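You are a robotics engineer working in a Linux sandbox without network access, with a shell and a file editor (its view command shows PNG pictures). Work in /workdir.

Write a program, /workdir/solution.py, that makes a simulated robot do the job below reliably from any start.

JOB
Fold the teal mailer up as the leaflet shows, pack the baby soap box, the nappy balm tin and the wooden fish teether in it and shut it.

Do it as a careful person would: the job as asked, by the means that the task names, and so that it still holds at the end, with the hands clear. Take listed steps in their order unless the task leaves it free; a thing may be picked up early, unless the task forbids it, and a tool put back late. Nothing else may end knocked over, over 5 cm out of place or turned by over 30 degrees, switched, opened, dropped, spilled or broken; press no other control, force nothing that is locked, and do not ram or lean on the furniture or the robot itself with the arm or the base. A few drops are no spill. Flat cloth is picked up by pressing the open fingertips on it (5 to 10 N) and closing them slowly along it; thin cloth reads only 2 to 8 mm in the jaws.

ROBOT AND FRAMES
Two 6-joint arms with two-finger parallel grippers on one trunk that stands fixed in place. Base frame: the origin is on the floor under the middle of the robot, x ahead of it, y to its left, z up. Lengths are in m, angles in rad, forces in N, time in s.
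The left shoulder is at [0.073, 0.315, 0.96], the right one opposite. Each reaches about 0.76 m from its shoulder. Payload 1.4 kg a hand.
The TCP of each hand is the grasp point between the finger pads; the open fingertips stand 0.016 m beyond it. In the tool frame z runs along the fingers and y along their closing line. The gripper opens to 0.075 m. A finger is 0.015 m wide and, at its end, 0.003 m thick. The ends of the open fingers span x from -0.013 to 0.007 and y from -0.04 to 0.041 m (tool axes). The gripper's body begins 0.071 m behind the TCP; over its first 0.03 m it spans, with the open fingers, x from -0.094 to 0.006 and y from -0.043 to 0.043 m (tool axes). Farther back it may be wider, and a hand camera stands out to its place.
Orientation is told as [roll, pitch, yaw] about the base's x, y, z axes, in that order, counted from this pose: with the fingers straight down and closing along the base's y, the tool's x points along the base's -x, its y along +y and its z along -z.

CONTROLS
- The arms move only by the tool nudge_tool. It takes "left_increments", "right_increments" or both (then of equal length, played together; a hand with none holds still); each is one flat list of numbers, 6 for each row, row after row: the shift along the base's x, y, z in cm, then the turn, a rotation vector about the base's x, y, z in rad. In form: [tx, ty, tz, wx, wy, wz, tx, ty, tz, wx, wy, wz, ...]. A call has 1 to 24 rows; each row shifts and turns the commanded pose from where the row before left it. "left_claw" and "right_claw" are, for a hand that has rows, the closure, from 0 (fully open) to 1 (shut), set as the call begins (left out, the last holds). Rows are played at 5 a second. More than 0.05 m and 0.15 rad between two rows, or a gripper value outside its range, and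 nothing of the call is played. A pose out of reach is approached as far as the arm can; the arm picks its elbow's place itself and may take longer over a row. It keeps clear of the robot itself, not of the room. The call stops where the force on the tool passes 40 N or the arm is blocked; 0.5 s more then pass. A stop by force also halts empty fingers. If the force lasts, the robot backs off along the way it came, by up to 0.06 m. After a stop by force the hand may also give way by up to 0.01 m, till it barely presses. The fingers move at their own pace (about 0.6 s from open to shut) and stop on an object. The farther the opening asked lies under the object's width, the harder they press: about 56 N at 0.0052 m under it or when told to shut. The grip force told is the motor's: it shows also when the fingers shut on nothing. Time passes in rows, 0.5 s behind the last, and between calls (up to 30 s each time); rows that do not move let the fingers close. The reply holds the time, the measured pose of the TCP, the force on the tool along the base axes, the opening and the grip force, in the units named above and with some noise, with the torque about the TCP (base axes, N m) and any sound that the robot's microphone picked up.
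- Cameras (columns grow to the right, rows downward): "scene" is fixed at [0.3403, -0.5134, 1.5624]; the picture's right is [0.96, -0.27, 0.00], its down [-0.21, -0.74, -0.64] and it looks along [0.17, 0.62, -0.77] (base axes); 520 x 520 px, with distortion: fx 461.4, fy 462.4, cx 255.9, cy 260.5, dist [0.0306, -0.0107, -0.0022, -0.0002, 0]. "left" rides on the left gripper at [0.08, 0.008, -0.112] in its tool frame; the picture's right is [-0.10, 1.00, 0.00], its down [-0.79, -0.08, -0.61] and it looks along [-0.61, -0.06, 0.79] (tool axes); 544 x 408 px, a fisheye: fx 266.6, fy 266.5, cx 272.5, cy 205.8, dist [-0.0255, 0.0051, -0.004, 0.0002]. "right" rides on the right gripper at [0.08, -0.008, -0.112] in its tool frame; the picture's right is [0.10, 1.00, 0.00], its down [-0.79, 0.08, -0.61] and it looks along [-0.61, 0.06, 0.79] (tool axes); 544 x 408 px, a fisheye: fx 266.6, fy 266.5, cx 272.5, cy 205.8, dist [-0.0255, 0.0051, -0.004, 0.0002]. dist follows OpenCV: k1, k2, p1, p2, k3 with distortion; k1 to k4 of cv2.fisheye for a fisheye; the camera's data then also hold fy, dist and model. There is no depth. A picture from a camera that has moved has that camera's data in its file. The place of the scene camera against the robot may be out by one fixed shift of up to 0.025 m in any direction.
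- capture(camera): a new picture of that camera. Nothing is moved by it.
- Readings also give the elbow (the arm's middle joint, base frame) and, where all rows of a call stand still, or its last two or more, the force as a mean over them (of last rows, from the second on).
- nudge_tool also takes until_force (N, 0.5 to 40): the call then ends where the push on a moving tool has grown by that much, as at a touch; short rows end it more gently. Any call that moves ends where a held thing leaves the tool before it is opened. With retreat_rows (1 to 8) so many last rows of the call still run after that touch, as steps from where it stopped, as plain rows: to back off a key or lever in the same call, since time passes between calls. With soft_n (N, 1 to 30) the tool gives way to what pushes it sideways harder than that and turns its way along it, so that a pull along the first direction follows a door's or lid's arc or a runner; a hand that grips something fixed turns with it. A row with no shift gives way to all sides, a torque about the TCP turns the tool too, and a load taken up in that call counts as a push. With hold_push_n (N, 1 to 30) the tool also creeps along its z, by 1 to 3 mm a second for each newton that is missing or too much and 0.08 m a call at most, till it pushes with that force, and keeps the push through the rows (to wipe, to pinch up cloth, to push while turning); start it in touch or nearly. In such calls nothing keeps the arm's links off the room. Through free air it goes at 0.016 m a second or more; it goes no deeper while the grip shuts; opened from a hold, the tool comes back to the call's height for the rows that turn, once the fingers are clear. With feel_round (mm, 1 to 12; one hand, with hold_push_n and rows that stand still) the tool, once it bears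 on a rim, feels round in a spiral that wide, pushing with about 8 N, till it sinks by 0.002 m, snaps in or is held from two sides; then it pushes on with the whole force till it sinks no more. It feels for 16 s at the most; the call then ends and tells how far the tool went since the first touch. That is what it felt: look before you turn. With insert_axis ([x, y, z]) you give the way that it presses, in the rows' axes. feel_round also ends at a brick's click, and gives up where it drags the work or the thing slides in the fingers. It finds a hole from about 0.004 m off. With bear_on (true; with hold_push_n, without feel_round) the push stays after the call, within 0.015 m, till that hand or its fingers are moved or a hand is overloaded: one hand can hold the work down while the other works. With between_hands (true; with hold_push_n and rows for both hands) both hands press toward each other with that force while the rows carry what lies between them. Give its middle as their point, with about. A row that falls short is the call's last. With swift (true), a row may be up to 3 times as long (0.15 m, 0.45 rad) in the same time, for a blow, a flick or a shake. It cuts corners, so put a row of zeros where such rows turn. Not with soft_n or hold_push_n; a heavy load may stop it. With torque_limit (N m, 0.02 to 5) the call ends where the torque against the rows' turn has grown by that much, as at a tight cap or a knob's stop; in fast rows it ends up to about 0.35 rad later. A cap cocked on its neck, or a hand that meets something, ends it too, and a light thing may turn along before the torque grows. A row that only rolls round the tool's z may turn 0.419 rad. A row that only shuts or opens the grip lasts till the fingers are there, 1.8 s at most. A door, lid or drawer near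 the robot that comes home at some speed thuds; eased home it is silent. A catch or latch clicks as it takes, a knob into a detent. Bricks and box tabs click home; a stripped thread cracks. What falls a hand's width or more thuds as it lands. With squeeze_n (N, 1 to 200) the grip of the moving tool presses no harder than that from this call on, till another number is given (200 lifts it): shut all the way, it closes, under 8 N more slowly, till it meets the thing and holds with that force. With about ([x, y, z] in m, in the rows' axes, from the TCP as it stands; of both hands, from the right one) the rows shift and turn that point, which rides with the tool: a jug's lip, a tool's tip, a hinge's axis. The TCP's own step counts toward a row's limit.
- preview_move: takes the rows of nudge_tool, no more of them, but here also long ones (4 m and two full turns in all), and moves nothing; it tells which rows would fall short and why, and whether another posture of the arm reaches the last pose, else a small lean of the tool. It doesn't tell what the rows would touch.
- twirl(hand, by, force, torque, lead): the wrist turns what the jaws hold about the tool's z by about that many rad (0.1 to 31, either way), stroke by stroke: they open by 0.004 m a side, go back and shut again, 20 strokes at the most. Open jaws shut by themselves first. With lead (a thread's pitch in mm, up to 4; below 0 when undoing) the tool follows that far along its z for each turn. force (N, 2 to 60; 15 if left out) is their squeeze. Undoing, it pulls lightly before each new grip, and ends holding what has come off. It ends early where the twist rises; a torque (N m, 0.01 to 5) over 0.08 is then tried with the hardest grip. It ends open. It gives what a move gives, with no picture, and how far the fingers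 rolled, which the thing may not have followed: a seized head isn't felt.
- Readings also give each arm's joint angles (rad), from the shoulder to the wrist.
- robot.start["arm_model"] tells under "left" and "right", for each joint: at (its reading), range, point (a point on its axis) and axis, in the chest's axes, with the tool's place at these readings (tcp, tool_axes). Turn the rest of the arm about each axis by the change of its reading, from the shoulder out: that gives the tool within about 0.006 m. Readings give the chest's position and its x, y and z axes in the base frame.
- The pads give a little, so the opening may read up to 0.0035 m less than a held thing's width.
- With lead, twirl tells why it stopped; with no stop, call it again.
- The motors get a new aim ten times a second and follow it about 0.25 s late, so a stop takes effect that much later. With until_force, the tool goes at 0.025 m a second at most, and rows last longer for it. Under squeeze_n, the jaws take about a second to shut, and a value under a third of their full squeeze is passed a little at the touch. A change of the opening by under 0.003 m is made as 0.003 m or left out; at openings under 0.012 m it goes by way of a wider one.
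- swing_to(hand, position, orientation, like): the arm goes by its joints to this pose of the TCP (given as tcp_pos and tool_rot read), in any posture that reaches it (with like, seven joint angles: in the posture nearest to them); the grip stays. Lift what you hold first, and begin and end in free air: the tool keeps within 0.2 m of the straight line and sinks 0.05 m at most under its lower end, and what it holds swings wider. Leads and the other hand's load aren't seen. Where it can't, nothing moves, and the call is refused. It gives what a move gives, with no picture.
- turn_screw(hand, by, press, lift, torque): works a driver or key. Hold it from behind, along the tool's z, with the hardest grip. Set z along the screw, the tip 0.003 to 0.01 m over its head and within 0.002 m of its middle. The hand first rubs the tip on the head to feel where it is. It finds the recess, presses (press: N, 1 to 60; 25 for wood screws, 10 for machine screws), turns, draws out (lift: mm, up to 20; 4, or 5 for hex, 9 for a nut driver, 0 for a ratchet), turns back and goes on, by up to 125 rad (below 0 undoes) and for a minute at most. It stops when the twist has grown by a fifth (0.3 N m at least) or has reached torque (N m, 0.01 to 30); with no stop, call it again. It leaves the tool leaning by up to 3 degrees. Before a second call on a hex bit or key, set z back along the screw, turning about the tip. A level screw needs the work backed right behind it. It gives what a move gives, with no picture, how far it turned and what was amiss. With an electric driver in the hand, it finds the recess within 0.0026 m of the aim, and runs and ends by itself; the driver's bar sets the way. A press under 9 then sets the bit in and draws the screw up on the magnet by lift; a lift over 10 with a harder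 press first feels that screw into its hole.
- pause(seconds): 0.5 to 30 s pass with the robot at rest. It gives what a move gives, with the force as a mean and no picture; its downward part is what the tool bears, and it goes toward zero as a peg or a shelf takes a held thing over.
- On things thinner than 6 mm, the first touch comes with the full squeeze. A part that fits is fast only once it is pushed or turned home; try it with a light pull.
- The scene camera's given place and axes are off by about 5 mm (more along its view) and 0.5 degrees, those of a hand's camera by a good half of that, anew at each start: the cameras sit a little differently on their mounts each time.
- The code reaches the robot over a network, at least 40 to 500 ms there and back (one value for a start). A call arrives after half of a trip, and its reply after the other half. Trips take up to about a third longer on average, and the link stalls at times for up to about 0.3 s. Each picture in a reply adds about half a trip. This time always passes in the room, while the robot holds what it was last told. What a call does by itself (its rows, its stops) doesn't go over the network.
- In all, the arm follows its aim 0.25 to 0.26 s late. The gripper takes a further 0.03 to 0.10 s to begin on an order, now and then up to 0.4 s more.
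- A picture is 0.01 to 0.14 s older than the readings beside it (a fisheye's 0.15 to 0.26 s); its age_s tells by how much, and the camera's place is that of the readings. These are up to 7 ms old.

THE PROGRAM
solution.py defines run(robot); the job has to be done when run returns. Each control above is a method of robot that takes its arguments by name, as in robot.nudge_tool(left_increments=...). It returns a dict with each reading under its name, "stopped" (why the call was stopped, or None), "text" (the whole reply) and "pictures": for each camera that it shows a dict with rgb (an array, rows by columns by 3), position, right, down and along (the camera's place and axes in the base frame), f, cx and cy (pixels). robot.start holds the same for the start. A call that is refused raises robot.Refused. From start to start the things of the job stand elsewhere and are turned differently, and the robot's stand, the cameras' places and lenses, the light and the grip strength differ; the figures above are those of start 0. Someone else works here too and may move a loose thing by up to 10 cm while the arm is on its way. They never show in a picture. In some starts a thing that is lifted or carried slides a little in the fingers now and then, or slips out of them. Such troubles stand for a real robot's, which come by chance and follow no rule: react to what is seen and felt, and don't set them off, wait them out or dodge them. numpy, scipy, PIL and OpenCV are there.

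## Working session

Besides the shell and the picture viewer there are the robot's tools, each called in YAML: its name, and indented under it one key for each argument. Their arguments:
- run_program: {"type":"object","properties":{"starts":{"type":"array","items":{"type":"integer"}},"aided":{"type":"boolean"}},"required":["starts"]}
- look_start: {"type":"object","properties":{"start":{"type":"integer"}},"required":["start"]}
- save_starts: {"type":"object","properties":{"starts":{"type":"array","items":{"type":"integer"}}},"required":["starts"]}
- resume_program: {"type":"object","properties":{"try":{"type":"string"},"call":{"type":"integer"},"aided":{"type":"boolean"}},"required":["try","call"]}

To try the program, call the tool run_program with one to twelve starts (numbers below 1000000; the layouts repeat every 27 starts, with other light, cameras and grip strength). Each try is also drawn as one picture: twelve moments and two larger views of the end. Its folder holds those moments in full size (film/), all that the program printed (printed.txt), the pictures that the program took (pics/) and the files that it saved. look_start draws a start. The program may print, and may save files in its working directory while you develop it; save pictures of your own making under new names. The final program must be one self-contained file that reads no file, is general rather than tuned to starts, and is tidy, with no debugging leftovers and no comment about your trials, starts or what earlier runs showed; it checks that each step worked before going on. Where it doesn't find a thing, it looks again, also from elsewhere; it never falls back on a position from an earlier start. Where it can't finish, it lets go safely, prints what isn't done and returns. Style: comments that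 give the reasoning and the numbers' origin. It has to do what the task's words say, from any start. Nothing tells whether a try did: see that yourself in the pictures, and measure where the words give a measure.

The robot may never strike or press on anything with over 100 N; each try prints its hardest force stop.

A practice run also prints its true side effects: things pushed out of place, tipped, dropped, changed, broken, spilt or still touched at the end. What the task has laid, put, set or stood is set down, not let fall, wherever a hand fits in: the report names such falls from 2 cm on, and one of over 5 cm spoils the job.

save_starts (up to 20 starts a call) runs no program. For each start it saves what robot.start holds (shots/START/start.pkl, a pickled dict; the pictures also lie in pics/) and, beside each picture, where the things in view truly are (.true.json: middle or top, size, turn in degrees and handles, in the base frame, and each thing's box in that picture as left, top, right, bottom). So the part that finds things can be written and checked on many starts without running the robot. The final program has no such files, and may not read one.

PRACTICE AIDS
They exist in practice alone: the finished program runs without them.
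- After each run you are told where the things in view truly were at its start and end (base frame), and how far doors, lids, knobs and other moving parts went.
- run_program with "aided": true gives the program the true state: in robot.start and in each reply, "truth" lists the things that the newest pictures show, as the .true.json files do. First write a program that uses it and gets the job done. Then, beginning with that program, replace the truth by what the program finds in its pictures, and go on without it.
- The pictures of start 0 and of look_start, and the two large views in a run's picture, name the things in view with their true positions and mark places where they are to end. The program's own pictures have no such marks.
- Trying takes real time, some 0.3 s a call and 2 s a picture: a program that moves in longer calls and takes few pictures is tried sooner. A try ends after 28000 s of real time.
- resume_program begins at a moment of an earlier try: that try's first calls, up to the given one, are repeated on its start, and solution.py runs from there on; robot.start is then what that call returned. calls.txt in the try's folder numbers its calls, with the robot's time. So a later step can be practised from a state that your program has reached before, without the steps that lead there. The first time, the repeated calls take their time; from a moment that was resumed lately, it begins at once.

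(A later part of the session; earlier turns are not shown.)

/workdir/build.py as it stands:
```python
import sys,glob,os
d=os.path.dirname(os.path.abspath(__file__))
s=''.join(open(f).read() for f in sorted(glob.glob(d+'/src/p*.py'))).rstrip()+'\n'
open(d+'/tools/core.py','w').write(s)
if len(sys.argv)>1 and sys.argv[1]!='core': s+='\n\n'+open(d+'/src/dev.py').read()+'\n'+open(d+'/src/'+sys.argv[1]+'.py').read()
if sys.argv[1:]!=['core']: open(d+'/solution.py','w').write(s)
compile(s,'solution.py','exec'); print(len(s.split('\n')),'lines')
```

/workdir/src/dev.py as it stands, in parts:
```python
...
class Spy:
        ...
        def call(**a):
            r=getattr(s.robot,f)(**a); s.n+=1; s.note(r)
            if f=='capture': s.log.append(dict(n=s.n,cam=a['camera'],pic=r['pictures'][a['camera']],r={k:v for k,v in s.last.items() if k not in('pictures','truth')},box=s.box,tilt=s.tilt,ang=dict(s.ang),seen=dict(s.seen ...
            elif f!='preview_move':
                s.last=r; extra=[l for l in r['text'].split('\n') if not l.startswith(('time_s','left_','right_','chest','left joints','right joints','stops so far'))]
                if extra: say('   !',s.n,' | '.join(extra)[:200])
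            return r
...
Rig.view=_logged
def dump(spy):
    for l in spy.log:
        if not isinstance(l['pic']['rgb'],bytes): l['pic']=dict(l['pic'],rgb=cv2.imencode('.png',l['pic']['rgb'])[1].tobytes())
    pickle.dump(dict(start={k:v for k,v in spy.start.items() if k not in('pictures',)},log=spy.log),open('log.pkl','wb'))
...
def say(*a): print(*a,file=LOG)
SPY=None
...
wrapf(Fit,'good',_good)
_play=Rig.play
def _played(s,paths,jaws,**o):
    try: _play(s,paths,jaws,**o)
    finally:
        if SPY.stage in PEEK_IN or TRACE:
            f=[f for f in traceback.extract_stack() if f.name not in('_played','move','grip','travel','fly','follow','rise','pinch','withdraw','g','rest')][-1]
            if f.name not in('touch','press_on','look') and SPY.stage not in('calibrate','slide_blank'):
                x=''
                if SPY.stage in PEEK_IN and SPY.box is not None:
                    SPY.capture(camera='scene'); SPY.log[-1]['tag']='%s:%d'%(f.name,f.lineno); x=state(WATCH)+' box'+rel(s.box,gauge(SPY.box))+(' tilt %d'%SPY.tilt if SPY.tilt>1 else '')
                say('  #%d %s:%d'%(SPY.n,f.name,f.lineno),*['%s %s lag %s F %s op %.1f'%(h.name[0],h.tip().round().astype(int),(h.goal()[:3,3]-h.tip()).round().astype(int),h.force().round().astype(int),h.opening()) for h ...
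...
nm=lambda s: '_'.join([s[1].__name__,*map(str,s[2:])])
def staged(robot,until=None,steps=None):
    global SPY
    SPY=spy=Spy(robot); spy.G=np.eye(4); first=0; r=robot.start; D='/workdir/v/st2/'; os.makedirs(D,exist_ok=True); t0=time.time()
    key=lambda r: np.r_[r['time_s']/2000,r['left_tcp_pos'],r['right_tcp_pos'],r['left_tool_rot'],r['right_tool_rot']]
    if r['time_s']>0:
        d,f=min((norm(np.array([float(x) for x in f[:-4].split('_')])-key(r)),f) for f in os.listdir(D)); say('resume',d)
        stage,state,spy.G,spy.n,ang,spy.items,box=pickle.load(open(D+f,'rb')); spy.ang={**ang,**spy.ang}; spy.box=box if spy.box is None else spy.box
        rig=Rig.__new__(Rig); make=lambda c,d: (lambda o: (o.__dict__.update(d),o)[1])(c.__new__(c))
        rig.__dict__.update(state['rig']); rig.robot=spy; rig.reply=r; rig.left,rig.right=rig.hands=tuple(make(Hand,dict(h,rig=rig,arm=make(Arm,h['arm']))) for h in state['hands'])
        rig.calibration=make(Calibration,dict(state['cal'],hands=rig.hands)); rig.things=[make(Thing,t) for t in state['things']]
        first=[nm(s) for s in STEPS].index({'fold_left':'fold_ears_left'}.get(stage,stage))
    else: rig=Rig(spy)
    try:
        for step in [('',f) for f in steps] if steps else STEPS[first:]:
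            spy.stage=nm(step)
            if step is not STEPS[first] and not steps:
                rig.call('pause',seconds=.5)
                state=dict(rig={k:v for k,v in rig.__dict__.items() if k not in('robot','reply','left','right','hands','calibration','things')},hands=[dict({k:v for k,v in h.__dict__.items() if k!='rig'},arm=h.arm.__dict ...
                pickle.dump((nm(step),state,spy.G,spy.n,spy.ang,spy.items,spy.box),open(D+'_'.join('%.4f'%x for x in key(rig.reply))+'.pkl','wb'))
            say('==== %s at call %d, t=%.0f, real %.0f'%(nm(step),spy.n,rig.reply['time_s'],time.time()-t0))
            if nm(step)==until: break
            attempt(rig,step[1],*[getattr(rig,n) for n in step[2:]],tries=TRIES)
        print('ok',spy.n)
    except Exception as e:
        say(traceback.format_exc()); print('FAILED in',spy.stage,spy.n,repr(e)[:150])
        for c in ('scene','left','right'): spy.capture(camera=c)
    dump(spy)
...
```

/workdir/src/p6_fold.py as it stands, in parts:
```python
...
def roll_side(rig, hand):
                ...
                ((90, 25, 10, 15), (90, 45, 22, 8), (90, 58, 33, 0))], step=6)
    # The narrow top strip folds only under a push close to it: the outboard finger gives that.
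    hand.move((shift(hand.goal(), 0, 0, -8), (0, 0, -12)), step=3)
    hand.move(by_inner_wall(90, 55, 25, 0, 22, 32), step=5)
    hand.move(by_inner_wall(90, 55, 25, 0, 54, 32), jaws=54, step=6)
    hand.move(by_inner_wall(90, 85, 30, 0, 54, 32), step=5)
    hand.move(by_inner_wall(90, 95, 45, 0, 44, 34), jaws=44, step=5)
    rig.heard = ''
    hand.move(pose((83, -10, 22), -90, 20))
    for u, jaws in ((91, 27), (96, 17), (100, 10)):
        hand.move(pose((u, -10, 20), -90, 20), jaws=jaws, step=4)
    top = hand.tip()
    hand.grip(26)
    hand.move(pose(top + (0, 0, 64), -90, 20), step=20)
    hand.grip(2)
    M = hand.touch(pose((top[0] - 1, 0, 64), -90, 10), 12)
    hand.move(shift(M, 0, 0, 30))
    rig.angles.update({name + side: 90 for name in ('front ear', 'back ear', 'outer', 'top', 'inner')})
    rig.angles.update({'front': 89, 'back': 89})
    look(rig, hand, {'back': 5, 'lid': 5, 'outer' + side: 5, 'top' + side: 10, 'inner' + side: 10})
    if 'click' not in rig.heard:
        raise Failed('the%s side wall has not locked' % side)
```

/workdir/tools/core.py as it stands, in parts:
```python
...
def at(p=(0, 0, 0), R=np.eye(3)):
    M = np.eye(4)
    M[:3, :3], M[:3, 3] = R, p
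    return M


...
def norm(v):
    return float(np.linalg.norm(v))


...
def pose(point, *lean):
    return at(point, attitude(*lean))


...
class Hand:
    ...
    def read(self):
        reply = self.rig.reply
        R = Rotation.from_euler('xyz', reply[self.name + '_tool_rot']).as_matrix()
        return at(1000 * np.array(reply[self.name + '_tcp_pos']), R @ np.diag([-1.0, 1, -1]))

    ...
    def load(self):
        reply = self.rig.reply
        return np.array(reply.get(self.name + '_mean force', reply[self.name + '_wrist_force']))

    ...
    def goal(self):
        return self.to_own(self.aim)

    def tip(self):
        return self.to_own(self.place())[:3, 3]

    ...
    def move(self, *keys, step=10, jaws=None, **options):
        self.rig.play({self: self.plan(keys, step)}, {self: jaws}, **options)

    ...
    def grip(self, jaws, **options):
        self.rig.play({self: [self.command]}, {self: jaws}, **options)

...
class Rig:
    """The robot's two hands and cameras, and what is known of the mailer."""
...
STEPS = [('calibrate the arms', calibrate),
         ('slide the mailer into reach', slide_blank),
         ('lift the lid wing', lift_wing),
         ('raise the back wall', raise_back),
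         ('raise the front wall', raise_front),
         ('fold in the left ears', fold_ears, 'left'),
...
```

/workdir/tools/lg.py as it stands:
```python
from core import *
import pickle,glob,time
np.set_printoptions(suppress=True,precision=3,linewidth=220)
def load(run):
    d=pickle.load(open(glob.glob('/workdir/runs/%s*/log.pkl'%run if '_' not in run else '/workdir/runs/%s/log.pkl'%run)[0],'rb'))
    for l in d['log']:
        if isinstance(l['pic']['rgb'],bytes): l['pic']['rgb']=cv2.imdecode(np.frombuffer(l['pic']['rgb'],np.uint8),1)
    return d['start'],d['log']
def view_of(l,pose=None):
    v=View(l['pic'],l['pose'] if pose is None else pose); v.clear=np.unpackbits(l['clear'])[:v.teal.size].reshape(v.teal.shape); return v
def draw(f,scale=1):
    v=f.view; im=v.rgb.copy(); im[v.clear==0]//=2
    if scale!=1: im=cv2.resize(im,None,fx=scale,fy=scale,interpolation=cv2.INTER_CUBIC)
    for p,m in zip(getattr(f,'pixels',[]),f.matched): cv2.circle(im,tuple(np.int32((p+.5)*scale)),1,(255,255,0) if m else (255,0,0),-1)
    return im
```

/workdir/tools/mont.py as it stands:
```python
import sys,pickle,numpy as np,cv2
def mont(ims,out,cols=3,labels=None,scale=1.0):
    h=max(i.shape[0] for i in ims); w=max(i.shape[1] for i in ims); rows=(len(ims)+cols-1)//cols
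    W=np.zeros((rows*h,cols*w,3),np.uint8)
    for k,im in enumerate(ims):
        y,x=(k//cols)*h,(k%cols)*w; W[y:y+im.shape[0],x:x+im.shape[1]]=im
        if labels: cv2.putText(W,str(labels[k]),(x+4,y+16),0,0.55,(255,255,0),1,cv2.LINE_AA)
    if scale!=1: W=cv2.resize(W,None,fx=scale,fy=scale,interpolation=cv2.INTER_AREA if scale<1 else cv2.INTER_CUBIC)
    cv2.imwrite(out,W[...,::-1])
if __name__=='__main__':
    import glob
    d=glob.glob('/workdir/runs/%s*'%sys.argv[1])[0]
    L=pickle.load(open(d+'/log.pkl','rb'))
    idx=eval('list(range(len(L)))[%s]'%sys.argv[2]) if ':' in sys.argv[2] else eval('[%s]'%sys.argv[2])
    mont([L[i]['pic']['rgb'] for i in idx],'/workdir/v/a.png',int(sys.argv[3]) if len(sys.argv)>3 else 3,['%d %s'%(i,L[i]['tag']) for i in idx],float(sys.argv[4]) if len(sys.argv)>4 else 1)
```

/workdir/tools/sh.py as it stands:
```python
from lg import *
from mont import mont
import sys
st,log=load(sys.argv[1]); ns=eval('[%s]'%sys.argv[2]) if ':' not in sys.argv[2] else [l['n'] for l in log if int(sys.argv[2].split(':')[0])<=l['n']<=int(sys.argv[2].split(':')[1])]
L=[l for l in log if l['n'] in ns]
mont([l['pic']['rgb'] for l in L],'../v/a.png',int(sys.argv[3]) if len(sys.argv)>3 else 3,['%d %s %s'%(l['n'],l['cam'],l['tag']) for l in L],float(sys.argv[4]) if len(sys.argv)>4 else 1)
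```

```bash
cd /workdir; python3 - <<'E'
import re
p='src/p6_fold.py'; s=open(p).read()
old=s[s.index("    for u, jaws in ((91, 27), (96, 17), (100, 10)):"):s.index("    top = hand.tip()\n")]
new='''    for u, jaws in ((91, 27), (96, 17), (99, 8)):
        hand.move(pose((u, -10, 24), -90, 20), jaws=jaws, step=4)
    M = at(hand.tip(), hand.goal()[:3, :3])
    for press in (10, 18, 26):
        hand.move((M, (0, 0, -press)))
'''
s=s.replace(old,new).replace("hand.move(pose((83, -10, 22), -90, 20))","hand.move(pose((83, -10, 24), -90, 20))")
open(p,'w').write(s)
E
python3 build.py x_all
```

```text
1580 lines
```

resume_program:
  try: "097_start13"
  call: 331
  aided: true

```text
start 13: the program ran to its end; ended at 561 s after 69 calls; force stops 0; side effects: gift mailer front is still touched; picture: runs/098_start13/film.png
truly, at the start (base frame, m): teal mailer middle [0.377, 0.026, 0.741], turned -56.0 degrees; baby soap box middle [0.519, 0.36, 0.749], turned 94.0 degrees; teal mailer inside top [0.38, 0.029, 0.743], turned -56.0 degrees; nappy balm tin middle [0.491, 0.491, 0.749], turned -19.0 degrees; wooden fish teether middle [0.653, -0.179, 0.749], turned -90.0 degrees; teal mailer left inner wall middle [0.267, 0.19, 0.741], turned to 0.0 degrees (shut 90.0, open 0.0); teal mailer left wall top middle [0.285, 0.163, 0.741], turned to 0.0 degrees (shut 90.0, open 0.0); teal mailer left back ear middle [0.376, 0.175, 0.741], turned to 0.0 degrees (shut 90.0, open 0.0); teal mailer left outer wall middle [0.303, 0.136, 0.741], turned to -0.0 degrees (shut 90.0, open 0.0); teal mailer left lid wing middle [0.451, 0.212, 0.741], turned to 0.0 degrees (shut 90.0, open 0.0); teal mailer left front ear middle [0.24, 0.084, 0.741],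 turned to -0.0 degrees (shut 90.0, open 0.0); teal mailer back wall middle [0.446, 0.073, 0.741], turned to -0.0 degrees (shut 90.0, open 0.0); teal mailer lid middle [0.513, 0.118, 0.741], turned to -0.0 degrees (shut 90.0, open 0.0); teal mailer front wall middle [0.308, -0.02, 0.741], turned to -0.0 degrees (shut 90.0, open 0.0); teal mailer tuck flap middle [0.578, 0.161, 0.741], turned to -0.0 degrees (shut 90.0, open 0.0); teal mailer right front ear middle [0.378, -0.122, 0.741], turned to -0.0 degrees (shut 90.0, open 0.0)
truly, at the end (base frame, m): teal mailer middle [0.419, -0.003, 0.741], turned -89.0 degrees; baby soap box middle [0.519, 0.36, 0.749], turned 94.0 degrees; teal mailer inside top [0.423, -0.003, 0.743], turned -89.0 degrees; nappy balm tin middle [0.491, 0.491, 0.749], turned -19.0 degrees; wooden fish teether middle [0.575, -0.304, 0.749], turned -178.0 degrees; teal mailer front wall middle [0.365, -0.004, 0.77], turned to 89.8 degrees (shut 90.0, open 0.0); teal mailer right front ear middle [0.366, -0.127, 0.769], turned to 0.0 degrees (shut 90.0, open 0.0); teal mailer right outer wall middle [0.42, -0.136, 0.742], turned to 0.9 degrees (shut 90.0, open 0.0); teal mailer back wall middle [0.476, -0.003, 0.771], turned to 84.7 degrees (shut 90.0, open 0.0); teal mailer right wall top middle [0.421, -0.168, 0.742], turned to 0.1 degrees (shut 90.0, open 0.0); teal mailer right back ear middle [0.484, -0.125, 0.768], turned to -18.0 degrees (shut 90.0, open 0.0); teal mailer left inner wall middle [0.418, 0.107, 0.8], turned to 64.7 degrees (shut 90.0, open 0.0); teal mailer left wall top middle [0.418, 0.136, 0.79], turned to 50.6 degrees (shut 90.0, open 0.0); teal mailer left front ear middle [0.388, 0.098, 0.769], turned to 86.4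 degrees (shut 90.0, open 0.0); teal mailer lid middle [0.506, -0.002, 0.844], turned to -25.8 degrees (shut 90.0, open 0.0); teal mailer right lid wing middle [0.504, -0.115, 0.847], turned to 10.5 degrees (shut 90.0, open 0.0)
truly, parts that move: teal mailer left inner wall turns from 90 (shut) to 0 (open) degrees: 0 at the start, 0 to 111.2 on the way, 64.7 at the end; teal mailer left wall top turns from 90 (shut) to 0 (open) degrees: 0 at the start, 0 to 91.5 on the way, 50.6 at the end; teal mailer left back ear turns from 90 (shut) to 0 (open) degrees: 0 at the start, -21 to 161.2 on the way, 82.4 at the end; teal mailer left outer wall turns from 90 (shut) to 0 (open) degrees: -0 at the start, -0 to 90.4 on the way, 51.7 at the end; teal mailer left lid wing turns from 90 (shut) to 0 (open) degrees: 0 at the start, 0 to 1.7 on the way, 1.2 at the end; teal mailer left front ear turns from 90 (shut) to 0 (open) degrees: -0 at the start, -0 to 163.8 on the way, 86.4 at the end; teal mailer back wall turns from 90 (shut) to 0 (open) degrees: -0 at the start, -0 to 92.6 on the way, 84.7 at the end; teal mailer lid turns from 90 (shut) to 0 (open) degrees: -0 at the start, -26.9 to -0 on the way, -25.8 at the end
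FAILED in roll_side_left 397 Failed('the left side wall has not locked')
```

```bash
cd /workdir; grep -v "^ *File\|Traceback" runs/098_start13/log.txt | tail -26 | cut -c1-200; cd tools; python3 sh.py 098_start13 364:382 3 .75
```

```text
  #352 roll_side:1374 l [115 -11  95] lag [-2  1 -1] F [ 2 -3  1] op 22.2 il=4 tl=5 ol=88 back=80 box(0 0 0.0)
  #354 roll_side:1375 l [ 80 -10  68] lag [-4  0 -2] F [ 4 -2  4] op 22.2 il=24 tl=62 ol=90 back=81 box(-0 0 0.1)
  #356 roll_side:1378 l [77 -8 66] lag [-1 -2 -9] F [ 0 -1 24] op 22.2 il=21 tl=75 ol=90 back=82 box(-0 0 0.1)
  #358 roll_side:1379 l [80 -9 71] lag [-2 -1  1] F [ 1  1 -1] op 22.2 il=16 tl=66 ol=90 back=82 box(-0 0 0.1)
  #360 roll_side:1380 l [92 -9 73] lag [ 1 -1 -1] F [-2  3  2] op 54.2 il=17 tl=73 ol=81 back=82 box(-0 0 0.1)
  #362 roll_side:1381 l [90 -9 53] lag [ 3 -1 -4] F [ 0 -1  4] op 54.2 il=37 tl=75 ol=84 back=83 box(-0 0 0.1)
  #364 roll_side:1382 l [91 -9 38] lag [ 3 -1 -4] F [-1  0  3] op 44.2 il=47 tl=85 ol=87 back=84 box(-0 0 0.1)
  #366 roll_side:1384 l [ 83 -10  26] lag [ 0  0 -2] F [1 0 1] op 44.5 il=48 tl=90 ol=88 back=84 box(-1 0 0.0)
  #368 roll_side:1386 l [92 -8 25] lag [-1 -2 -1] F [-1  2  0] op 26.7 il=64 tl=92 ol=90 back=84 box(-1 0 0.0)
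  #370 roll_side:1386 l [95 -9 25] lag [ 1 -1 -1] F [ 0 -1  2] op 17.7 il=87 tl=80 ol=90 back=85 box(-1 0 0.0)
  #372 roll_side:1386 l [100  -8  25] lag [-1 -2 -1] F [-1  0  4] op 8.8 il=111 tl=69 ol=90 back=85 box(-0 0 -0.1)
  #374 roll_side:1389 l [101  -9  25] lag [-1  1  0] F [ 1 -3  9] op 8.5 il=111 tl=69 ol=90 back=85 box(-1 0 0.0)
  #376 roll_side:1389 l [99 -9 26] lag [ 0  1 -1] F [ 0 -4 19] op 8.5 il=111 tl=69 ol=90 back=85 box(-1 0 0.0)
  #378 roll_side:1389 l [101 -11  25] lag [-1  3  1] F [ 3 -2 25] op 8.5 il=111 tl=69 ol=90 back=85 box(-1 0 0.0)
  #380 roll_side:1391 l [104 -27  12] lag [-4 18 14] F [-1  1  9] op 26.7 il=104 tl=71 ol=90 back=85 box(-1 0 0.0)
  #382 roll_side:1392 l [100 -11  88] lag [2 0 1] F [-1  0 -2] op 26.5 il=65 tl=51 ol=52 back=85 box(-1 0 0.0)
  #384 roll_side:1393 l [ 99 -11  89] lag [2 0 0] F [ 1 -1 -1] op 3.0 il=65 tl=51 ol=52 back=85 box(-1 0 0.0)
#391 touch left [96.8  1.8 64.8] F [-0.  0.  9.]
  #393 roll_side:1395 l [94  2 94] lag [2 0 1] F [ 0 -1 -1] op 3.0 il=65 tl=51 ol=52 back=85 box(-1 0 0.0)
#396 look roll_side left 120/189 err (3 2 0.1) moved (2 2 0.1) back 85/85 lid -28/-26 ol 90/52? tl 90/51 il 90/65 | off: bel 90/82 
    attempt(rig,step[1],*[getattr(rig,n) for n in step[2:]],tries=TRIES)
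    ~~~~~~~^^^^^^^^^^^^^^^^^^^^^^^^^^^^^^^^^^^^^^^^^^^^^^^^^^^^^^^^^^^^^
    return step(rig, *arguments)
    raise Failed('the%s side wall has not locked' % side)
<run_path>.Failed: the left side wall has not locked
```

View /workdir/v/a.png

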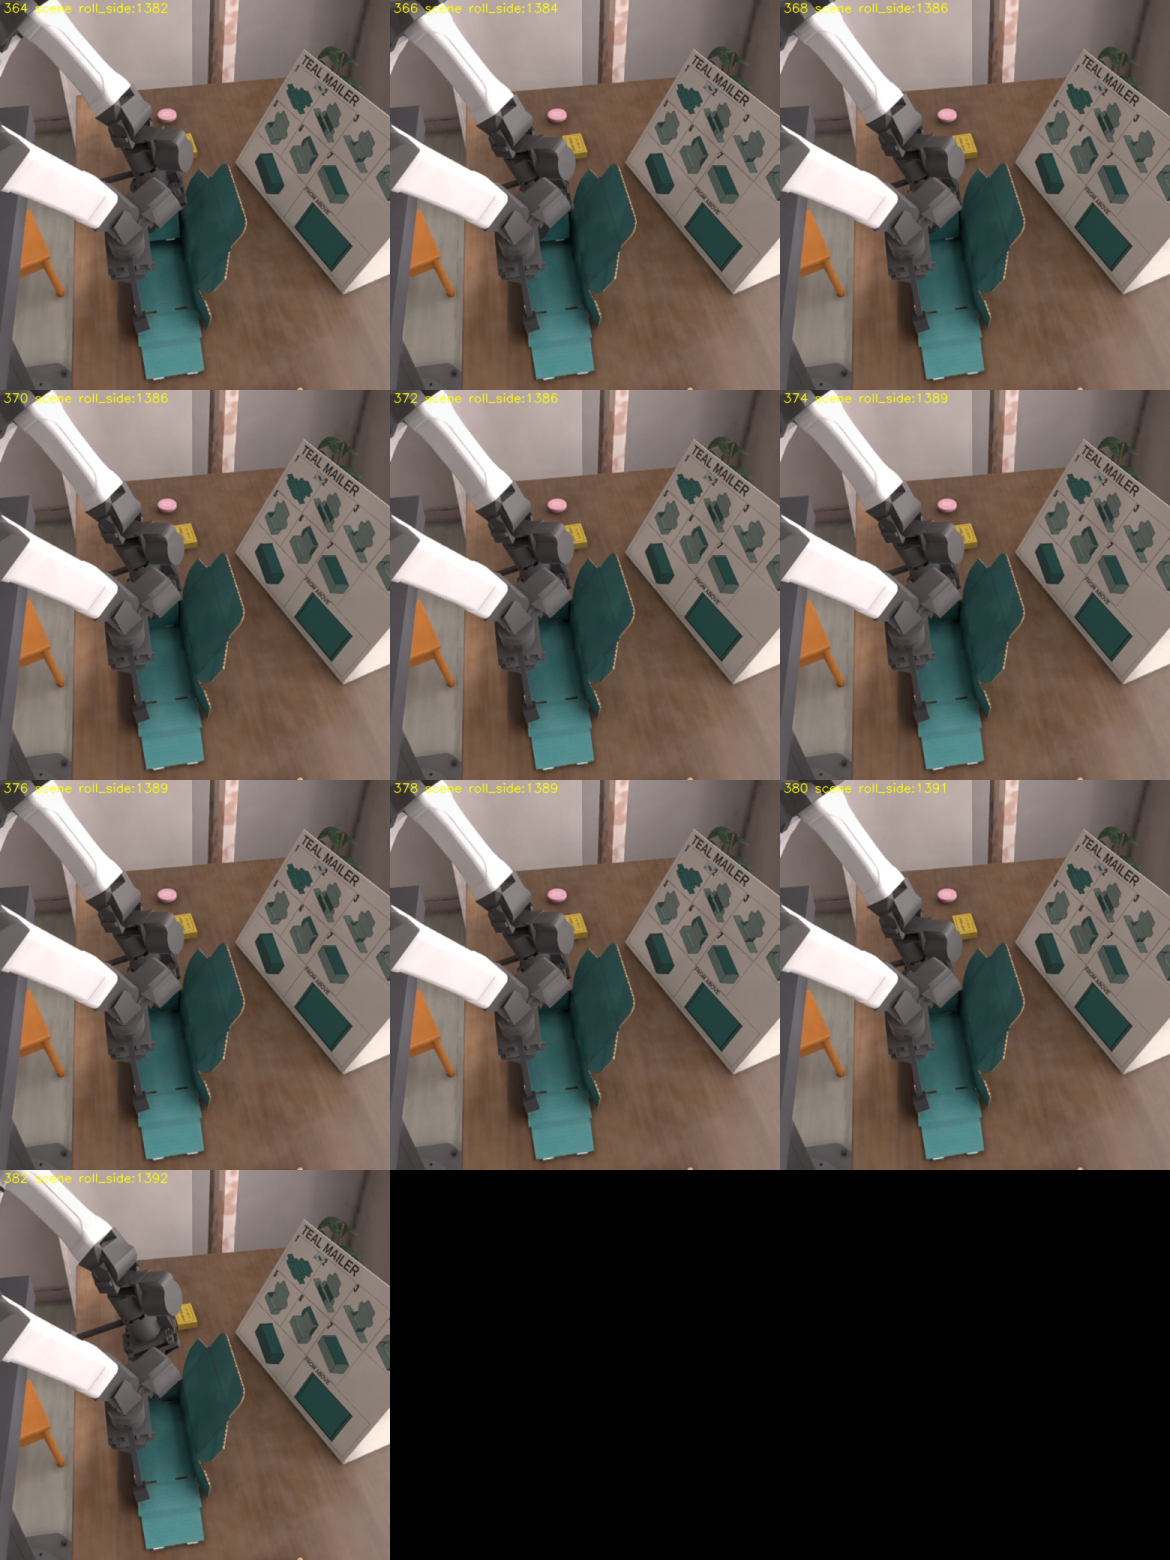

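```bash
cd /workdir; for r in runs/06[5-9]* runs/07[0-2]*; do echo == $r; grep -E "^(27|10|open|up|12|22|off|t |s34|90|17|click|.*click)" $r/printed.txt | cut -c1-200 | tail -24; done
```

```text
== runs/065_start9
== runs/066_start9
  ! ['heard: click, click']
== runs/067_start9
  ! ['heard: click, click']
== runs/068_start9
  ! ['heard: click, click', 'stopped in row 1 (right hand): the held thing left the tool; the commanded pose is now the measured one']
== runs/069_start9
== runs/070_start9
== runs/071_start9
== runs/072_start9
```

```bash
cd /workdir; for r in runs/06[5-8]*; do echo == $r; cut -c1-210 $r/printed.txt | tail -22; done; sed -n '/def run/,$p' runs/066_start9/solution.py | cut -c1-250
```

```text
== runs/065_start9
state 249.1_0.3995_0.0904_0.7794_0.3713_0.0608_0.8323.pkl 0.0003 249.1
  unreachable right [ -8. -25.  76.] [ 0.5   1.58  0.03  1.54  0.81 -0.56] 0.039
  unreachable right [  1. -23.  76.] [ 0.5   1.55  0.03  1.54  0.85 -0.7 ] 0.061
  unreachable right [ 11. -22.  75.] [ 0.51  1.54  0.03  1.54  0.89 -0.84] 0.088
  unreachable right [ 20. -20.  75.] [ 0.51  1.53  0.03  1.54  0.94 -0.96] 0.108
#3 R [-27  55  48] F [-1  1  0] F=82 B=82 oL=90 tL=75 iL=104 box [ 2 15] 6
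#5 up [-104  -15   72] F [ 1  1 -1] F=82 B=82 oL=90 tL=75 iL=104 box [ 0 15] 6
  touch [-97.9  -0.4  60.2] [-99.2  -4.5  58.4] [-3. -4.  3.]
#15 6 [-99  -5  58] F [-3 -4  3] F=81 B=82 oL=90 tL=55 iL=121 box [ 2 24] 0
#17 n10 [-98  -1  60] F [1 0 7] F=81 B=82 oL=90 tL=55 iL=121 box [ 3 24] 0
#19 n15 [-98  -2  60] F [-1 -1 12] F=81 B=82 oL=90 tL=55 iL=121 box [ 3 24] 0
#21 n20 [-98  -2  60] F [ 0 -1 16] F=81 B=82 oL=90 tL=55 iL=121 box [ 3 24] 0
#23 n25 [-98  -2  60] F [ 0 -1 23] F=81 B=82 oL=90 tL=56 iL=121 box [ 3 24] 0
#25 n30 [-98  -1  60] F [ 1  2 27] F=81 B=82 oL=90 tL=56 iL=120 box [ 3 24] 0
#27 off [-98  -2  78] F [ 0  0 -2] F=81 B=82 oL=90 tL=52 iL=121 box [-2 26] 0
calls 27 {'F': 81, 'B': 82, 'lid': -30, 'eBR': -19, 'oR': 2, 'wR': 13, 'eFL': 90, 'eBL': 90, 'oL': 90, 'tL': 52, 'iL': 121, 'wL': 1}
== runs/066_start9
state 249.1_0.3995_0.0904_0.7794_0.3713_0.0608_0.8323.pkl 0.0003 249.1
#3 R [  9 -38 108] F [-2  4 -2] F=82 B=85 oL=90 tL=74 iL=105 box [0 0] 0
#5 up [-100   -9   83] F [ 1  0 -1] F=82 B=85 oL=90 tL=74 iL=105 box [0 0] 0
#7 shut [-101   -9   84] F [ 0 -1 -1] F=82 B=85 oL=90 tL=74 iL=105 box [0 0] 0
0.0
  touch [-99.    0.3  62.2] [-99.9  -1.1  61.2] [-1. -3.  4.]
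#15 6 [-100   -1   61] F [-1 -3  4] F=83 B=85 oL=90 tL=80 iL=99 box [0 0] 0
  ! ['heard: click, click']
#17 n10 [-98   3  63] F [ 1  3 11] F=85 B=88 oL=90 tL=81 iL=98 box [0 0] 0
#19 n15 [-99   1  62] F [ 0  0 14] F=87 B=88 oL=90 tL=84 iL=96 box [0 0] 0
#21 n20 [-99   1  62] F [-1  0 17] F=87 B=88 oL=90 tL=90 iL=90 box [0 0] 0
#23 n25 [-98   1  61] F [ 1  2 22] F=87 B=88 oL=90 tL=95 iL=86 box [0 0] 0
#25 n30 [-98   0  61] F [ 1  1 25] F=87 B=88 oL=90 tL=95 iL=86 box [0 0] 0
#27 off [-99   0  80] F [ 1  0 -1] F=87 B=88 oL=90 tL=94 iL=86 box [-1 -1] 0
calls 27 {'F': 87, 'B': 88, 'lid': -27, 'wR': 13, 'eFL': 89, 'eBL': 89, 'oL': 90, 'tL': 94, 'iL': 86, 'wL': 1}
== runs/067_start9
  ! ['heard: click, click']
  touch [-97.3   1.3  62.8] [-97.1   1.3  62.9] [ 1.  3. 11.]
#39 12 [-97   1  63] F [ 1  3 11] F=90 B=88 eFL=90 eBL=90 oL=90 tL=80 iL=99 box [-1  0] 0
#41 22 [-98   2  62] F [ 1  2 21] F=90 B=88 eFL=90 eBL=90 oL=90 tL=86 iL=94 box [-1  0] 0
#43 off [-97   0  91] F [-1 -2 -1] F=90 B=88 eFL=90 eBL=89 oL=90 tL=86 iL=93 box [-1  0] 0
0.0024
  touch [-44.3 -55.8  38.3] [-43.8 -55.6  38.9] [ 0.  0. 10.]
#57 held [-44 -56  39] F [ 0  0 10] F=89 B=88 box [ 0 -1] 0
#61 front [ 62 -34  28] F [ 0  3 -1] F=88 B=88 eFR=160 eBR=-19 box [-2  1] 1
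#66 at [119  89  28] F [ 0  0 -1] F=88 B=? eFR=? eBR=-19 box [0 0] 0
#68 back [63 42 23] F [ 1 -4  0] F=88 B=88 eFR=84 eBR=172 box [0 0] 0
#70 off [111  31  31] F [ 0 -2  2] F=88 B=? eFR=84 eBR=91 box [0 0] 0
#76 rolled [-50 -52  46] F [ 2  3 10] F=88 B=88 eFR=84 eBR=? oR=1 tR=0 iR=0 box [-1 -2] -1
[([0.407, -0.015, 0.754], 7)]
#79 flat [-47 -56  39] F [-5  0 21] F=88 B=88 eFR=84 eBR=91 oR=13 tR=8 iR=7 box [ 0 -2] -1
#81 40 [185  -3  67] F [ 3  3 -2] F=88 B=? eFR=84 eBR=91 oR=35 tR=10 iR=9 box [0 0] 0
#84 90 [123  -6  99] F [ 2 -2  0] F=88 B=? eFR=89 eBR=91 oR=88 tR=7 iR=6 box [0 0] 0
#87 t [107  -4  58] F [ 2 -3  4] F=88 B=? eFR=90 eBR=91 oR=90 tR=93 iR=8 box [0 0] 0
#89 s34 [91 -3 42] F [ 2 -2  4] F=88 B=? eFR=90 eBR=91 oR=90 tR=99 iR=25 box [0 0] 0
  ! ['stopped in row 3 (right hand): the held thing left the tool; the commanded pose is now the measured one']
ABORT at [('solution.py', 6), ('steps.py', 55)]
calls 94 {'F': 89, 'B': 88, 'lid': -28, 'eFR': 90, 'eBR': 90, 'oR': 90, 'tR': 99, 'iR': 57, 'wR': 6, 'eFL': 90, 'eBL': 90, 'oL': 90, 'tL': 86, 'iL': 93, 'wL': 1}
== runs/068_start9
  unreachable left [-436.   55.  104.] [-0.44  1.25  0.43  1.52  1.33  0.54] 0.132
  unreachable left [-403.   51.  104.] [-0.37  1.16  0.63  1.54  1.34  0.54] 0.11
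  unreachable left [-370.   46.  103.] [-0.29  1.31  0.35  1.54  1.34  0.52] 0.09
  unreachable left [-338.   42.  103.] [-0.21  1.17  0.65  1.54  1.35  0.51] 0.05
  unreachable left [-305.   38.  102.] [-0.13  1.12  0.75  1.54  1.35  0.51] 0.034
  unreachable left [-272.   33.  102.] [-0.04  1.11  0.78  1.54  1.35  0.51] 0.028
  unreachable left [-239.   29.  101.] [0.04 1.11 0.77 1.54 1.35 0.51] 0.03
  unreachable left [-206.   25.  101.] [0.13 1.14 0.71 1.54 1.35 0.51] 0.039
  unreachable left [-173.   20.  100.] [0.22 1.22 0.56 1.54 1.35 0.51] 0.064
  unreachable left [-141.   16.  100.] [0.3  1.31 0.39 1.54 1.35 0.51] 0.049
  unreachable left [-108.   12.   99.] [0.38 1.26 0.43 1.54 1.35 0.5 ] 0.135
  unreachable left [-75.   7.  99.] [0.46 1.27 0.43 1.47 1.35 0.5 ] 0.126
  unreachable left [-42.   3.  98.] [0.53 1.27 0.43 1.43 1.36 0.48] 0.117
  unreachable left [-42.   3.  83.] [0.53 1.3  0.43 1.43 1.36 0.48] 0.11
  unreachable left [-42.   3.  68.] [0.53 1.33 0.43 1.43 1.36 0.48] 0.102
  unreachable left [-42.   3.  53.] [0.53 1.36 0.43 1.43 1.36 0.48] 0.094
  unreachable left [-42.   3.  38.] [0.53 1.39 0.43 1.42 1.36 0.48] 0.086
  unreachable left [-42.   3.  23.] [0.53 1.42 0.43 1.42 1.36 0.48] 0.078
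  unreachable left [-42.   3.   8.] [0.53 1.46 0.43 1.41 1.36 0.48] 0.07
  ! ['stopped in row 6 (left hand): the force on the tool passed its limit at 57 N (the readings are from after the stop); the commanded pose is now the measured one']
ABORT at [('solution.py', 7), ('steps.py', 105)]
calls 40 {'F': 89, 'B': 89, 'lid': -45, 'eFR': 90, 'eBR': 90, 'oR': 90, 'tR': 93, 'iR': 87, 'wR': 6, 'eFL': 90, 'eBL': 90, 'oL': 90, 'tL': 88, 'iL': 91, 'wL': -4}
def run(j,L,R):
    j.snap('scene'); j.sync(); h=L; S=lambda M: sd(h,M); K='F B oL tL iL'
    def see(tag,h=L): j.snap('right'); j.say(tag,h,K)
    R.travel(at((10,-40,110),att(-90,0,45)),op=40); see('R',R)
    L.move(S(ST(100,85))); see('up')
    L.grip(0); j.sync(); A=att(-90,10,0); see('shut'); print(j.r['left_opening'])
    P=L.touch(S(at((99,0,64),A)),6); see('6')
    for n in (10,15,20,25,30):
        L.move((P,(0,0,-n))); see('n%d'%n)
    L.move(shift(P,0,0,20)); see('off')
```

```bash
cd /workdir; python3 - <<'E'
p='src/dev.py'; s=open(p).read()
s=s.replace('''    try: _play(s,paths,jaws,**o)
''','''    try: _play(s,paths,jaws,**o); STATES.append((KEY(s.reply),pickle.dumps(snapshot(s,SPY.stage))))
''')
s=s.replace('''_play=Rig.play
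''','''_play=Rig.play; STATES=[]
KEY=lambda r: np.r_[r['time_s']/2000,r['left_tcp_pos'],r['right_tcp_pos'],r['left_tool_rot'],r['right_tool_rot'],r['left_opening'],r['right_opening']]
def snapshot(rig,stage):
    spy=SPY; state=dict(rig={k:v for k,v in rig.__dict__.items() if k not in('robot','reply','left','right','hands','calibration','things','carried')},hands=[dict({k:v for k,v in h.__dict__.items() if k!='rig'},arm=h.arm.__dict__) for h in rig.hands],cal={k:v for k,v in rig.calibration.__dict__.items() if k!='hands'},things=[t.__dict__ for t in rig.things])
    return (stage,state,spy.G,spy.n,spy.ang,spy.items,spy.box)
''')
s=s.replace('''def staged(robot,until=None,steps=None):''','''def staged(robot,until=None,steps=None,source=None,then=None):''')
s=s.replace('''        stage,state,spy.G,spy.n,ang,spy.items,box=pickle.load(open(D+f,'rb'));''','''        blob=open(D+f,'rb').read()
        if source: d,blob=min((norm(k-KEY(r)),b) for k,b in pickle.load(open('/workdir/runs/%s/states.pkl'%source,'rb'))); say('exact',d)
        stage,state,spy.G,spy.n,ang,spy.items,box=pickle.loads(blob);''')
s=s.replace('''rig.robot=spy; rig.reply=r;''','''rig.robot=spy; rig.reply=r; rig.carried=None;''')
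s=s.replace('''        first=[nm(s) for s in STEPS].index({'fold_left':'fold_ears_left'}.get(stage,stage))''','''        first=[nm(s) for s in STEPS].index(then or stage) if then or not steps else 0''')
s=s.replace('''        for step in [('',f) for f in steps] if steps else STEPS[first:]:''','''        for step in [('',f) for f in steps or []]+(STEPS[first:] if then or not steps else []):''')
s=s.replace('''            if step is not STEPS[first] and not steps:
''','''            if step[0] and (step is not STEPS[first] or steps):
''')
a=s.index("                state=dict(rig={k:v for k,v in rig.__dict__.items() if k not in('robot','reply','left','right','hands','calibration','things')}"); b=s.index("            say('==== %s at call")
s=s[:a]+"                pickle.dump(snapshot(rig,nm(step)),open(D+'_'.join('%.4f'%x for x in key(rig.reply))+'.pkl','wb'))\n"+s[b:]
s=s.replace("    dump(spy)\nTRIES","    dump(spy); pickle.dump(STATES,open('states.pkl','wb'))\nTRIES")
open(p,'w').write(s)
p='src/p6_fold.py'; s=open(p).read()
old=s[s.index("    for u, jaws in ((91, 27), (96, 17), (99, 8)):"):s.index("    top = hand.tip()\n")]
new='''    for u, jaws in ((91, 27), (96, 17)):
        hand.move(pose((u, -10, 24), -90, 20), jaws=jaws, step=4)
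    for squeeze in (4, 7, 12):
        hand.move(pose((99, -10, 24), -90, 20), jaws=0, squeeze_n=squeeze)
        rig.call('pause', seconds=1)
    M = at(hand.tip(), hand.goal()[:3, :3])
    for press in (10, 20):
        hand.move((M, (0, 0, -press)))
    hand.move(M)
'''
s=s.replace(old,new).replace("    hand.grip(26)\n    hand.move(pose(top","    hand.grip(26, squeeze_n=200)\n    hand.move(pose(top")
open(p,'w').write(s)
E
python3 build.py x_all
```

```text
1589 lines
```

resume_program:
  try: "097_start13"
  call: 331
  aided: true

```text
start 13: the program ran to its end; ended at 575 s after 81 calls; force stops 0; side effects: gift mailer front is still touched; picture: runs/099_start13/film.png
truly, at the start (base frame, m): teal mailer middle [0.377, 0.026, 0.741], turned -56.0 degrees; baby soap box middle [0.519, 0.36, 0.749], turned 94.0 degrees; teal mailer inside top [0.38, 0.029, 0.743], turned -56.0 degrees; nappy balm tin middle [0.491, 0.491, 0.749], turned -19.0 degrees; wooden fish teether middle [0.653, -0.179, 0.749], turned -90.0 degrees; teal mailer left inner wall middle [0.267, 0.19, 0.741], turned to 0.0 degrees (shut 90.0, open 0.0); teal mailer left wall top middle [0.285, 0.163, 0.741], turned to 0.0 degrees (shut 90.0, open 0.0); teal mailer left back ear middle [0.376, 0.175, 0.741], turned to 0.0 degrees (shut 90.0, open 0.0); teal mailer left outer wall middle [0.303, 0.136, 0.741], turned to -0.0 degrees (shut 90.0, open 0.0); teal mailer left lid wing middle [0.451, 0.212, 0.741], turned to 0.0 degrees (shut 90.0, open 0.0); teal mailer left front ear middle [0.24, 0.084, 0.741], turned to -0.0 degrees (shut 90.0, open 0.0); teal mailer back wall middle [0.446, 0.073, 0.741], turned to -0.0 degrees (shut 90.0, open 0.0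); teal mailer lid middle [0.513, 0.118, 0.741], turned to -0.0 degrees (shut 90.0, open 0.0); teal mailer front wall middle [0.308, -0.02, 0.741], turned to -0.0 degrees (shut 90.0, open 0.0); teal mailer tuck flap middle [0.578, 0.161, 0.741], turned to -0.0 degrees (shut 90.0, open 0.0); teal mailer right front ear middle [0.378, -0.122, 0.741], turned to -0.0 degrees (shut 90.0, open 0.0)
truly, at the end (base frame, m): teal mailer middle [0.397, -0.214, 0.864], turned -179.0 degrees; baby soap box middle [0.519, 0.36, 0.749], turned 94.0 degrees; teal mailer inside top [0.398, -0.218, 0.866], turned -179.0 degrees; nappy balm tin middle [0.491, 0.491, 0.749], turned -19.0 degrees; wooden fish teether middle [0.575, -0.304, 0.749], turned -178.0 degrees; teal mailer front wall middle [0.408, -0.16, 0.892], turned to 89.6 degrees (shut 90.0, open 0.0); teal mailer right front ear middle [0.294, -0.163, 0.94], turned to 0.0 degrees (shut 90.0, open 0.0); teal mailer right outer wall middle [0.276, -0.217, 0.918], turned to 0.8 degrees (shut 90.0, open 0.0); teal mailer back wall middle [0.41, -0.27, 0.89], turned to 87.9 degrees (shut 90.0, open 0.0); teal mailer right wall top middle [0.246, -0.218, 0.931], turned to 0.3 degrees (shut 90.0, open 0.0); teal mailer right back ear middle [0.297, -0.28, 0.937], turned to -18.1 degrees (shut 90.0, open 0.0); teal mailer lid middle [0.44, -0.297, 0.958], turned to -25.8 degrees (shut 90.0, open 0.0); teal mailer right lid wing middle [0.337, -0.296, 1.005], turned to 10.5 degrees (shut 90.0, open 0.0); teal mailer left inner wall middle [0.498, -0.212, 0.854], turned to 93.7 degrees (shut 90.0, open 0.0); teal mailer right inner wall middle [0.217, -0.219, 0.944], turned to -0.0 degrees (shut 90.0, open 0.0); teal mailer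 left wall top middle [0.512, -0.213, 0.878], turned to 85.5 degrees (shut 90.0, open 0.0)
truly, parts that move: teal mailer left inner wall turns from 90 (shut) to 0 (open) degrees: 0 at the start, 0 to 111.3 on the way, 93.7 at the end; teal mailer left wall top turns from 90 (shut) to 0 (open) degrees: 0 at the start, 0 to 93.2 on the way, 85.5 at the end; teal mailer left back ear turns from 90 (shut) to 0 (open) degrees: 0 at the start, 0 to 93.6 on the way, 89.5 at the end; teal mailer left outer wall turns from 90 (shut) to 0 (open) degrees: -0 at the start, -0 to 90.4 on the way, 89.5 at the end; teal mailer left lid wing turns from 90 (shut) to 0 (open) degrees: 0 at the start, 0 to 1.3 on the way, 1.2 at the end; teal mailer left front ear turns from 90 (shut) to 0 (open) degrees: -0 at the start, -0 to 90 on the way, 89.5 at the end; teal mailer back wall turns from 90 (shut) to 0 (open) degrees: -0 at the start, -0 to 87.9 on the way, 87.9 at the end; teal mailer lid turns from 90 (shut) to 0 (open) degrees: -0 at the start, -25.8 to -0 on the way, -25.8 at the end
FAILED in fold_ears_right 409 Failed('a pose is out of the reach of the right arm')
```

```bash
cd /workdir; cat > l.sh <<'E'
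#!/bin/bash
# l.sh [n lines] [run]: tail of the newest run's logs
r=${2:-$(ls runs | sort -n | tail -1 | cut -d_ -f1)}
for d in runs/${r}_*; do echo "--- $d"; grep -v "^ *File\|Traceback\|^    [a-z~^]" $d/log.txt | tail -${1:-25} | cut -c1-${3:-190}; done
E
chmod +x l.sh; ./l.sh 18
```

```text
--- runs/099_start13
  #376 roll_side:1388 l [ 99 -10  24] lag [0 0 0] F [ 3 -2  3] op 10.5 il=109 tl=69 ol=90 back=85 box(-1 0 -0.0)
  #379 roll_side:1388 l [99 -9 24] lag [ 0 -1  0] F [ 2 -1  4] op 8.8 il=111 tl=69 ol=90 back=85 box(-1 0 -0.0)
  #382 roll_side:1392 l [97 -7 26] lag [ 2 -2 -2] F [ 0  1 14] op 8.8 il=111 tl=69 ol=90 back=85 box(-1 0 -0.0)
  #384 roll_side:1392 l [98 -9 25] lag [ 1 -1 -1] F [ 1 -1 24] op 9.0 il=102 tl=79 ol=90 back=85 box(-1 0 -0.0)
   ! 385 heard: click, click
  #386 roll_side:1393 l [100 -10  22] lag [-1  1  2] F [ 3 -3  1] op 9.0 il=101 tl=80 ol=90 back=86 box(-1 0 -0.0)
  #388 roll_side:1395 l [ 97 -10  23] lag [2 1 2] F [ 1 -2  1] op 26.0 il=100 tl=79 ol=90 back=88 box(-1 0 -0.0)
  #390 roll_side:1396 l [ 98 -13  82] lag [2 3 4] F [ 0  0 -2] op 26.0 il=100 tl=79 ol=90 back=88 box(-1 0 -0.2)
  #392 roll_side:1397 l [ 98 -12  84] lag [2 1 3] F [ 1 -1 -1] op 2.0 il=100 tl=79 ol=90 back=88 box(-1 0 -0.2)
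#398 touch left [95.8 -1.6 64.4] F [ 2. -0. 13.]
  #400 roll_side:1399 l [94 -3 91] lag [2 1 3] F [ 0  1 -1] op 2.0 il=94 tl=86 ol=90 back=88 box(-1 0 -0.3)
#403 look roll_side left 160/176 err (1 2 0.1) moved (-0 2 -0.1) back 87/88 lid -27/-26 ol 90/90? tl 90/86 il 90/94 | off:  
==== fold_ears_right at call 405, t=568, real 128
#408 look fold_ears right 11/356 err (-19 -210 84.6) moved (1 -6 -4.8) front 90/90 back 87/88 lid -26/-26 ber -18/-18 | off:  tilt 24
                         ~~~~~~~~~^^^^^^^^^^^^
             ~~~~~~~~~~^^^^^^^^^^^^^^^^^^^^^^^^^^^^^^^^^^^^^^^^^^^^^^^^^^^^
<run_path>.Failed: a pose is out of the reach of the right arm
```

```bash
cd /workdir; ./l.sh 26 | head -12
```

```text
--- runs/099_start13
  #360 roll_side:1380 l [93 -9 72] lag [ 1 -1  0] F [-2  2  1] op 54.2 il=17 tl=74 ol=81 back=82 box(-0 0 0.0)
  #362 roll_side:1381 l [91 -9 53] lag [ 2 -1 -4] F [ 1 -2  5] op 54.2 il=36 tl=75 ol=84 back=83 box(-0 0 0.0)
  #364 roll_side:1382 l [91 -9 38] lag [ 3 -1 -3] F [ 0 -1  3] op 44.2 il=48 tl=84 ol=87 back=84 box(-1 0 -0.0)
  #366 roll_side:1384 l [ 83 -10  26] lag [ 0  0 -2] F [-1  2  0] op 44.5 il=48 tl=91 ol=88 back=84 box(-1 0 -0.0)
  #368 roll_side:1386 l [92 -7 25] lag [-1 -3 -1] F [-2  4  0] op 26.7 il=63 tl=93 ol=90 back=85 box(-1 0 -0.0)
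   ! 369 stopped in row 2 (left hand): the held thing left the tool; the commanded pose is now the measured one
  #371 roll_side:1386 l [95 -8 26] lag [ 1 -2 -2] F [2 1 8] op 16.0 il=94 tl=75 ol=90 back=85 box(-1 0 -0.0)
  #373 roll_side:1388 l [ 99 -11  24] lag [0 1 0] F [ 4 -3  4] op 10.5 il=109 tl=69 ol=90 back=85 box(-1 0 -0.0)
  #376 roll_side:1388 l [ 99 -10  24] lag [0 0 0] F [ 3 -2  3] op 10.5 il=109 tl=69 ol=90 back=85 box(-1 0 -0.0)
  #379 roll_side:1388 l [99 -9 24] lag [ 0 -1  0] F [ 2 -1  4] op 8.8 il=111 tl=69 ol=90 back=85 box(-1 0 -0.0)
  #382 roll_side:1392 l [97 -7 26] lag [ 2 -2 -2] F [ 0  1 14] op 8.8 il=111 tl=69 ol=90 back=85 box(-1 0 -0.0)
```

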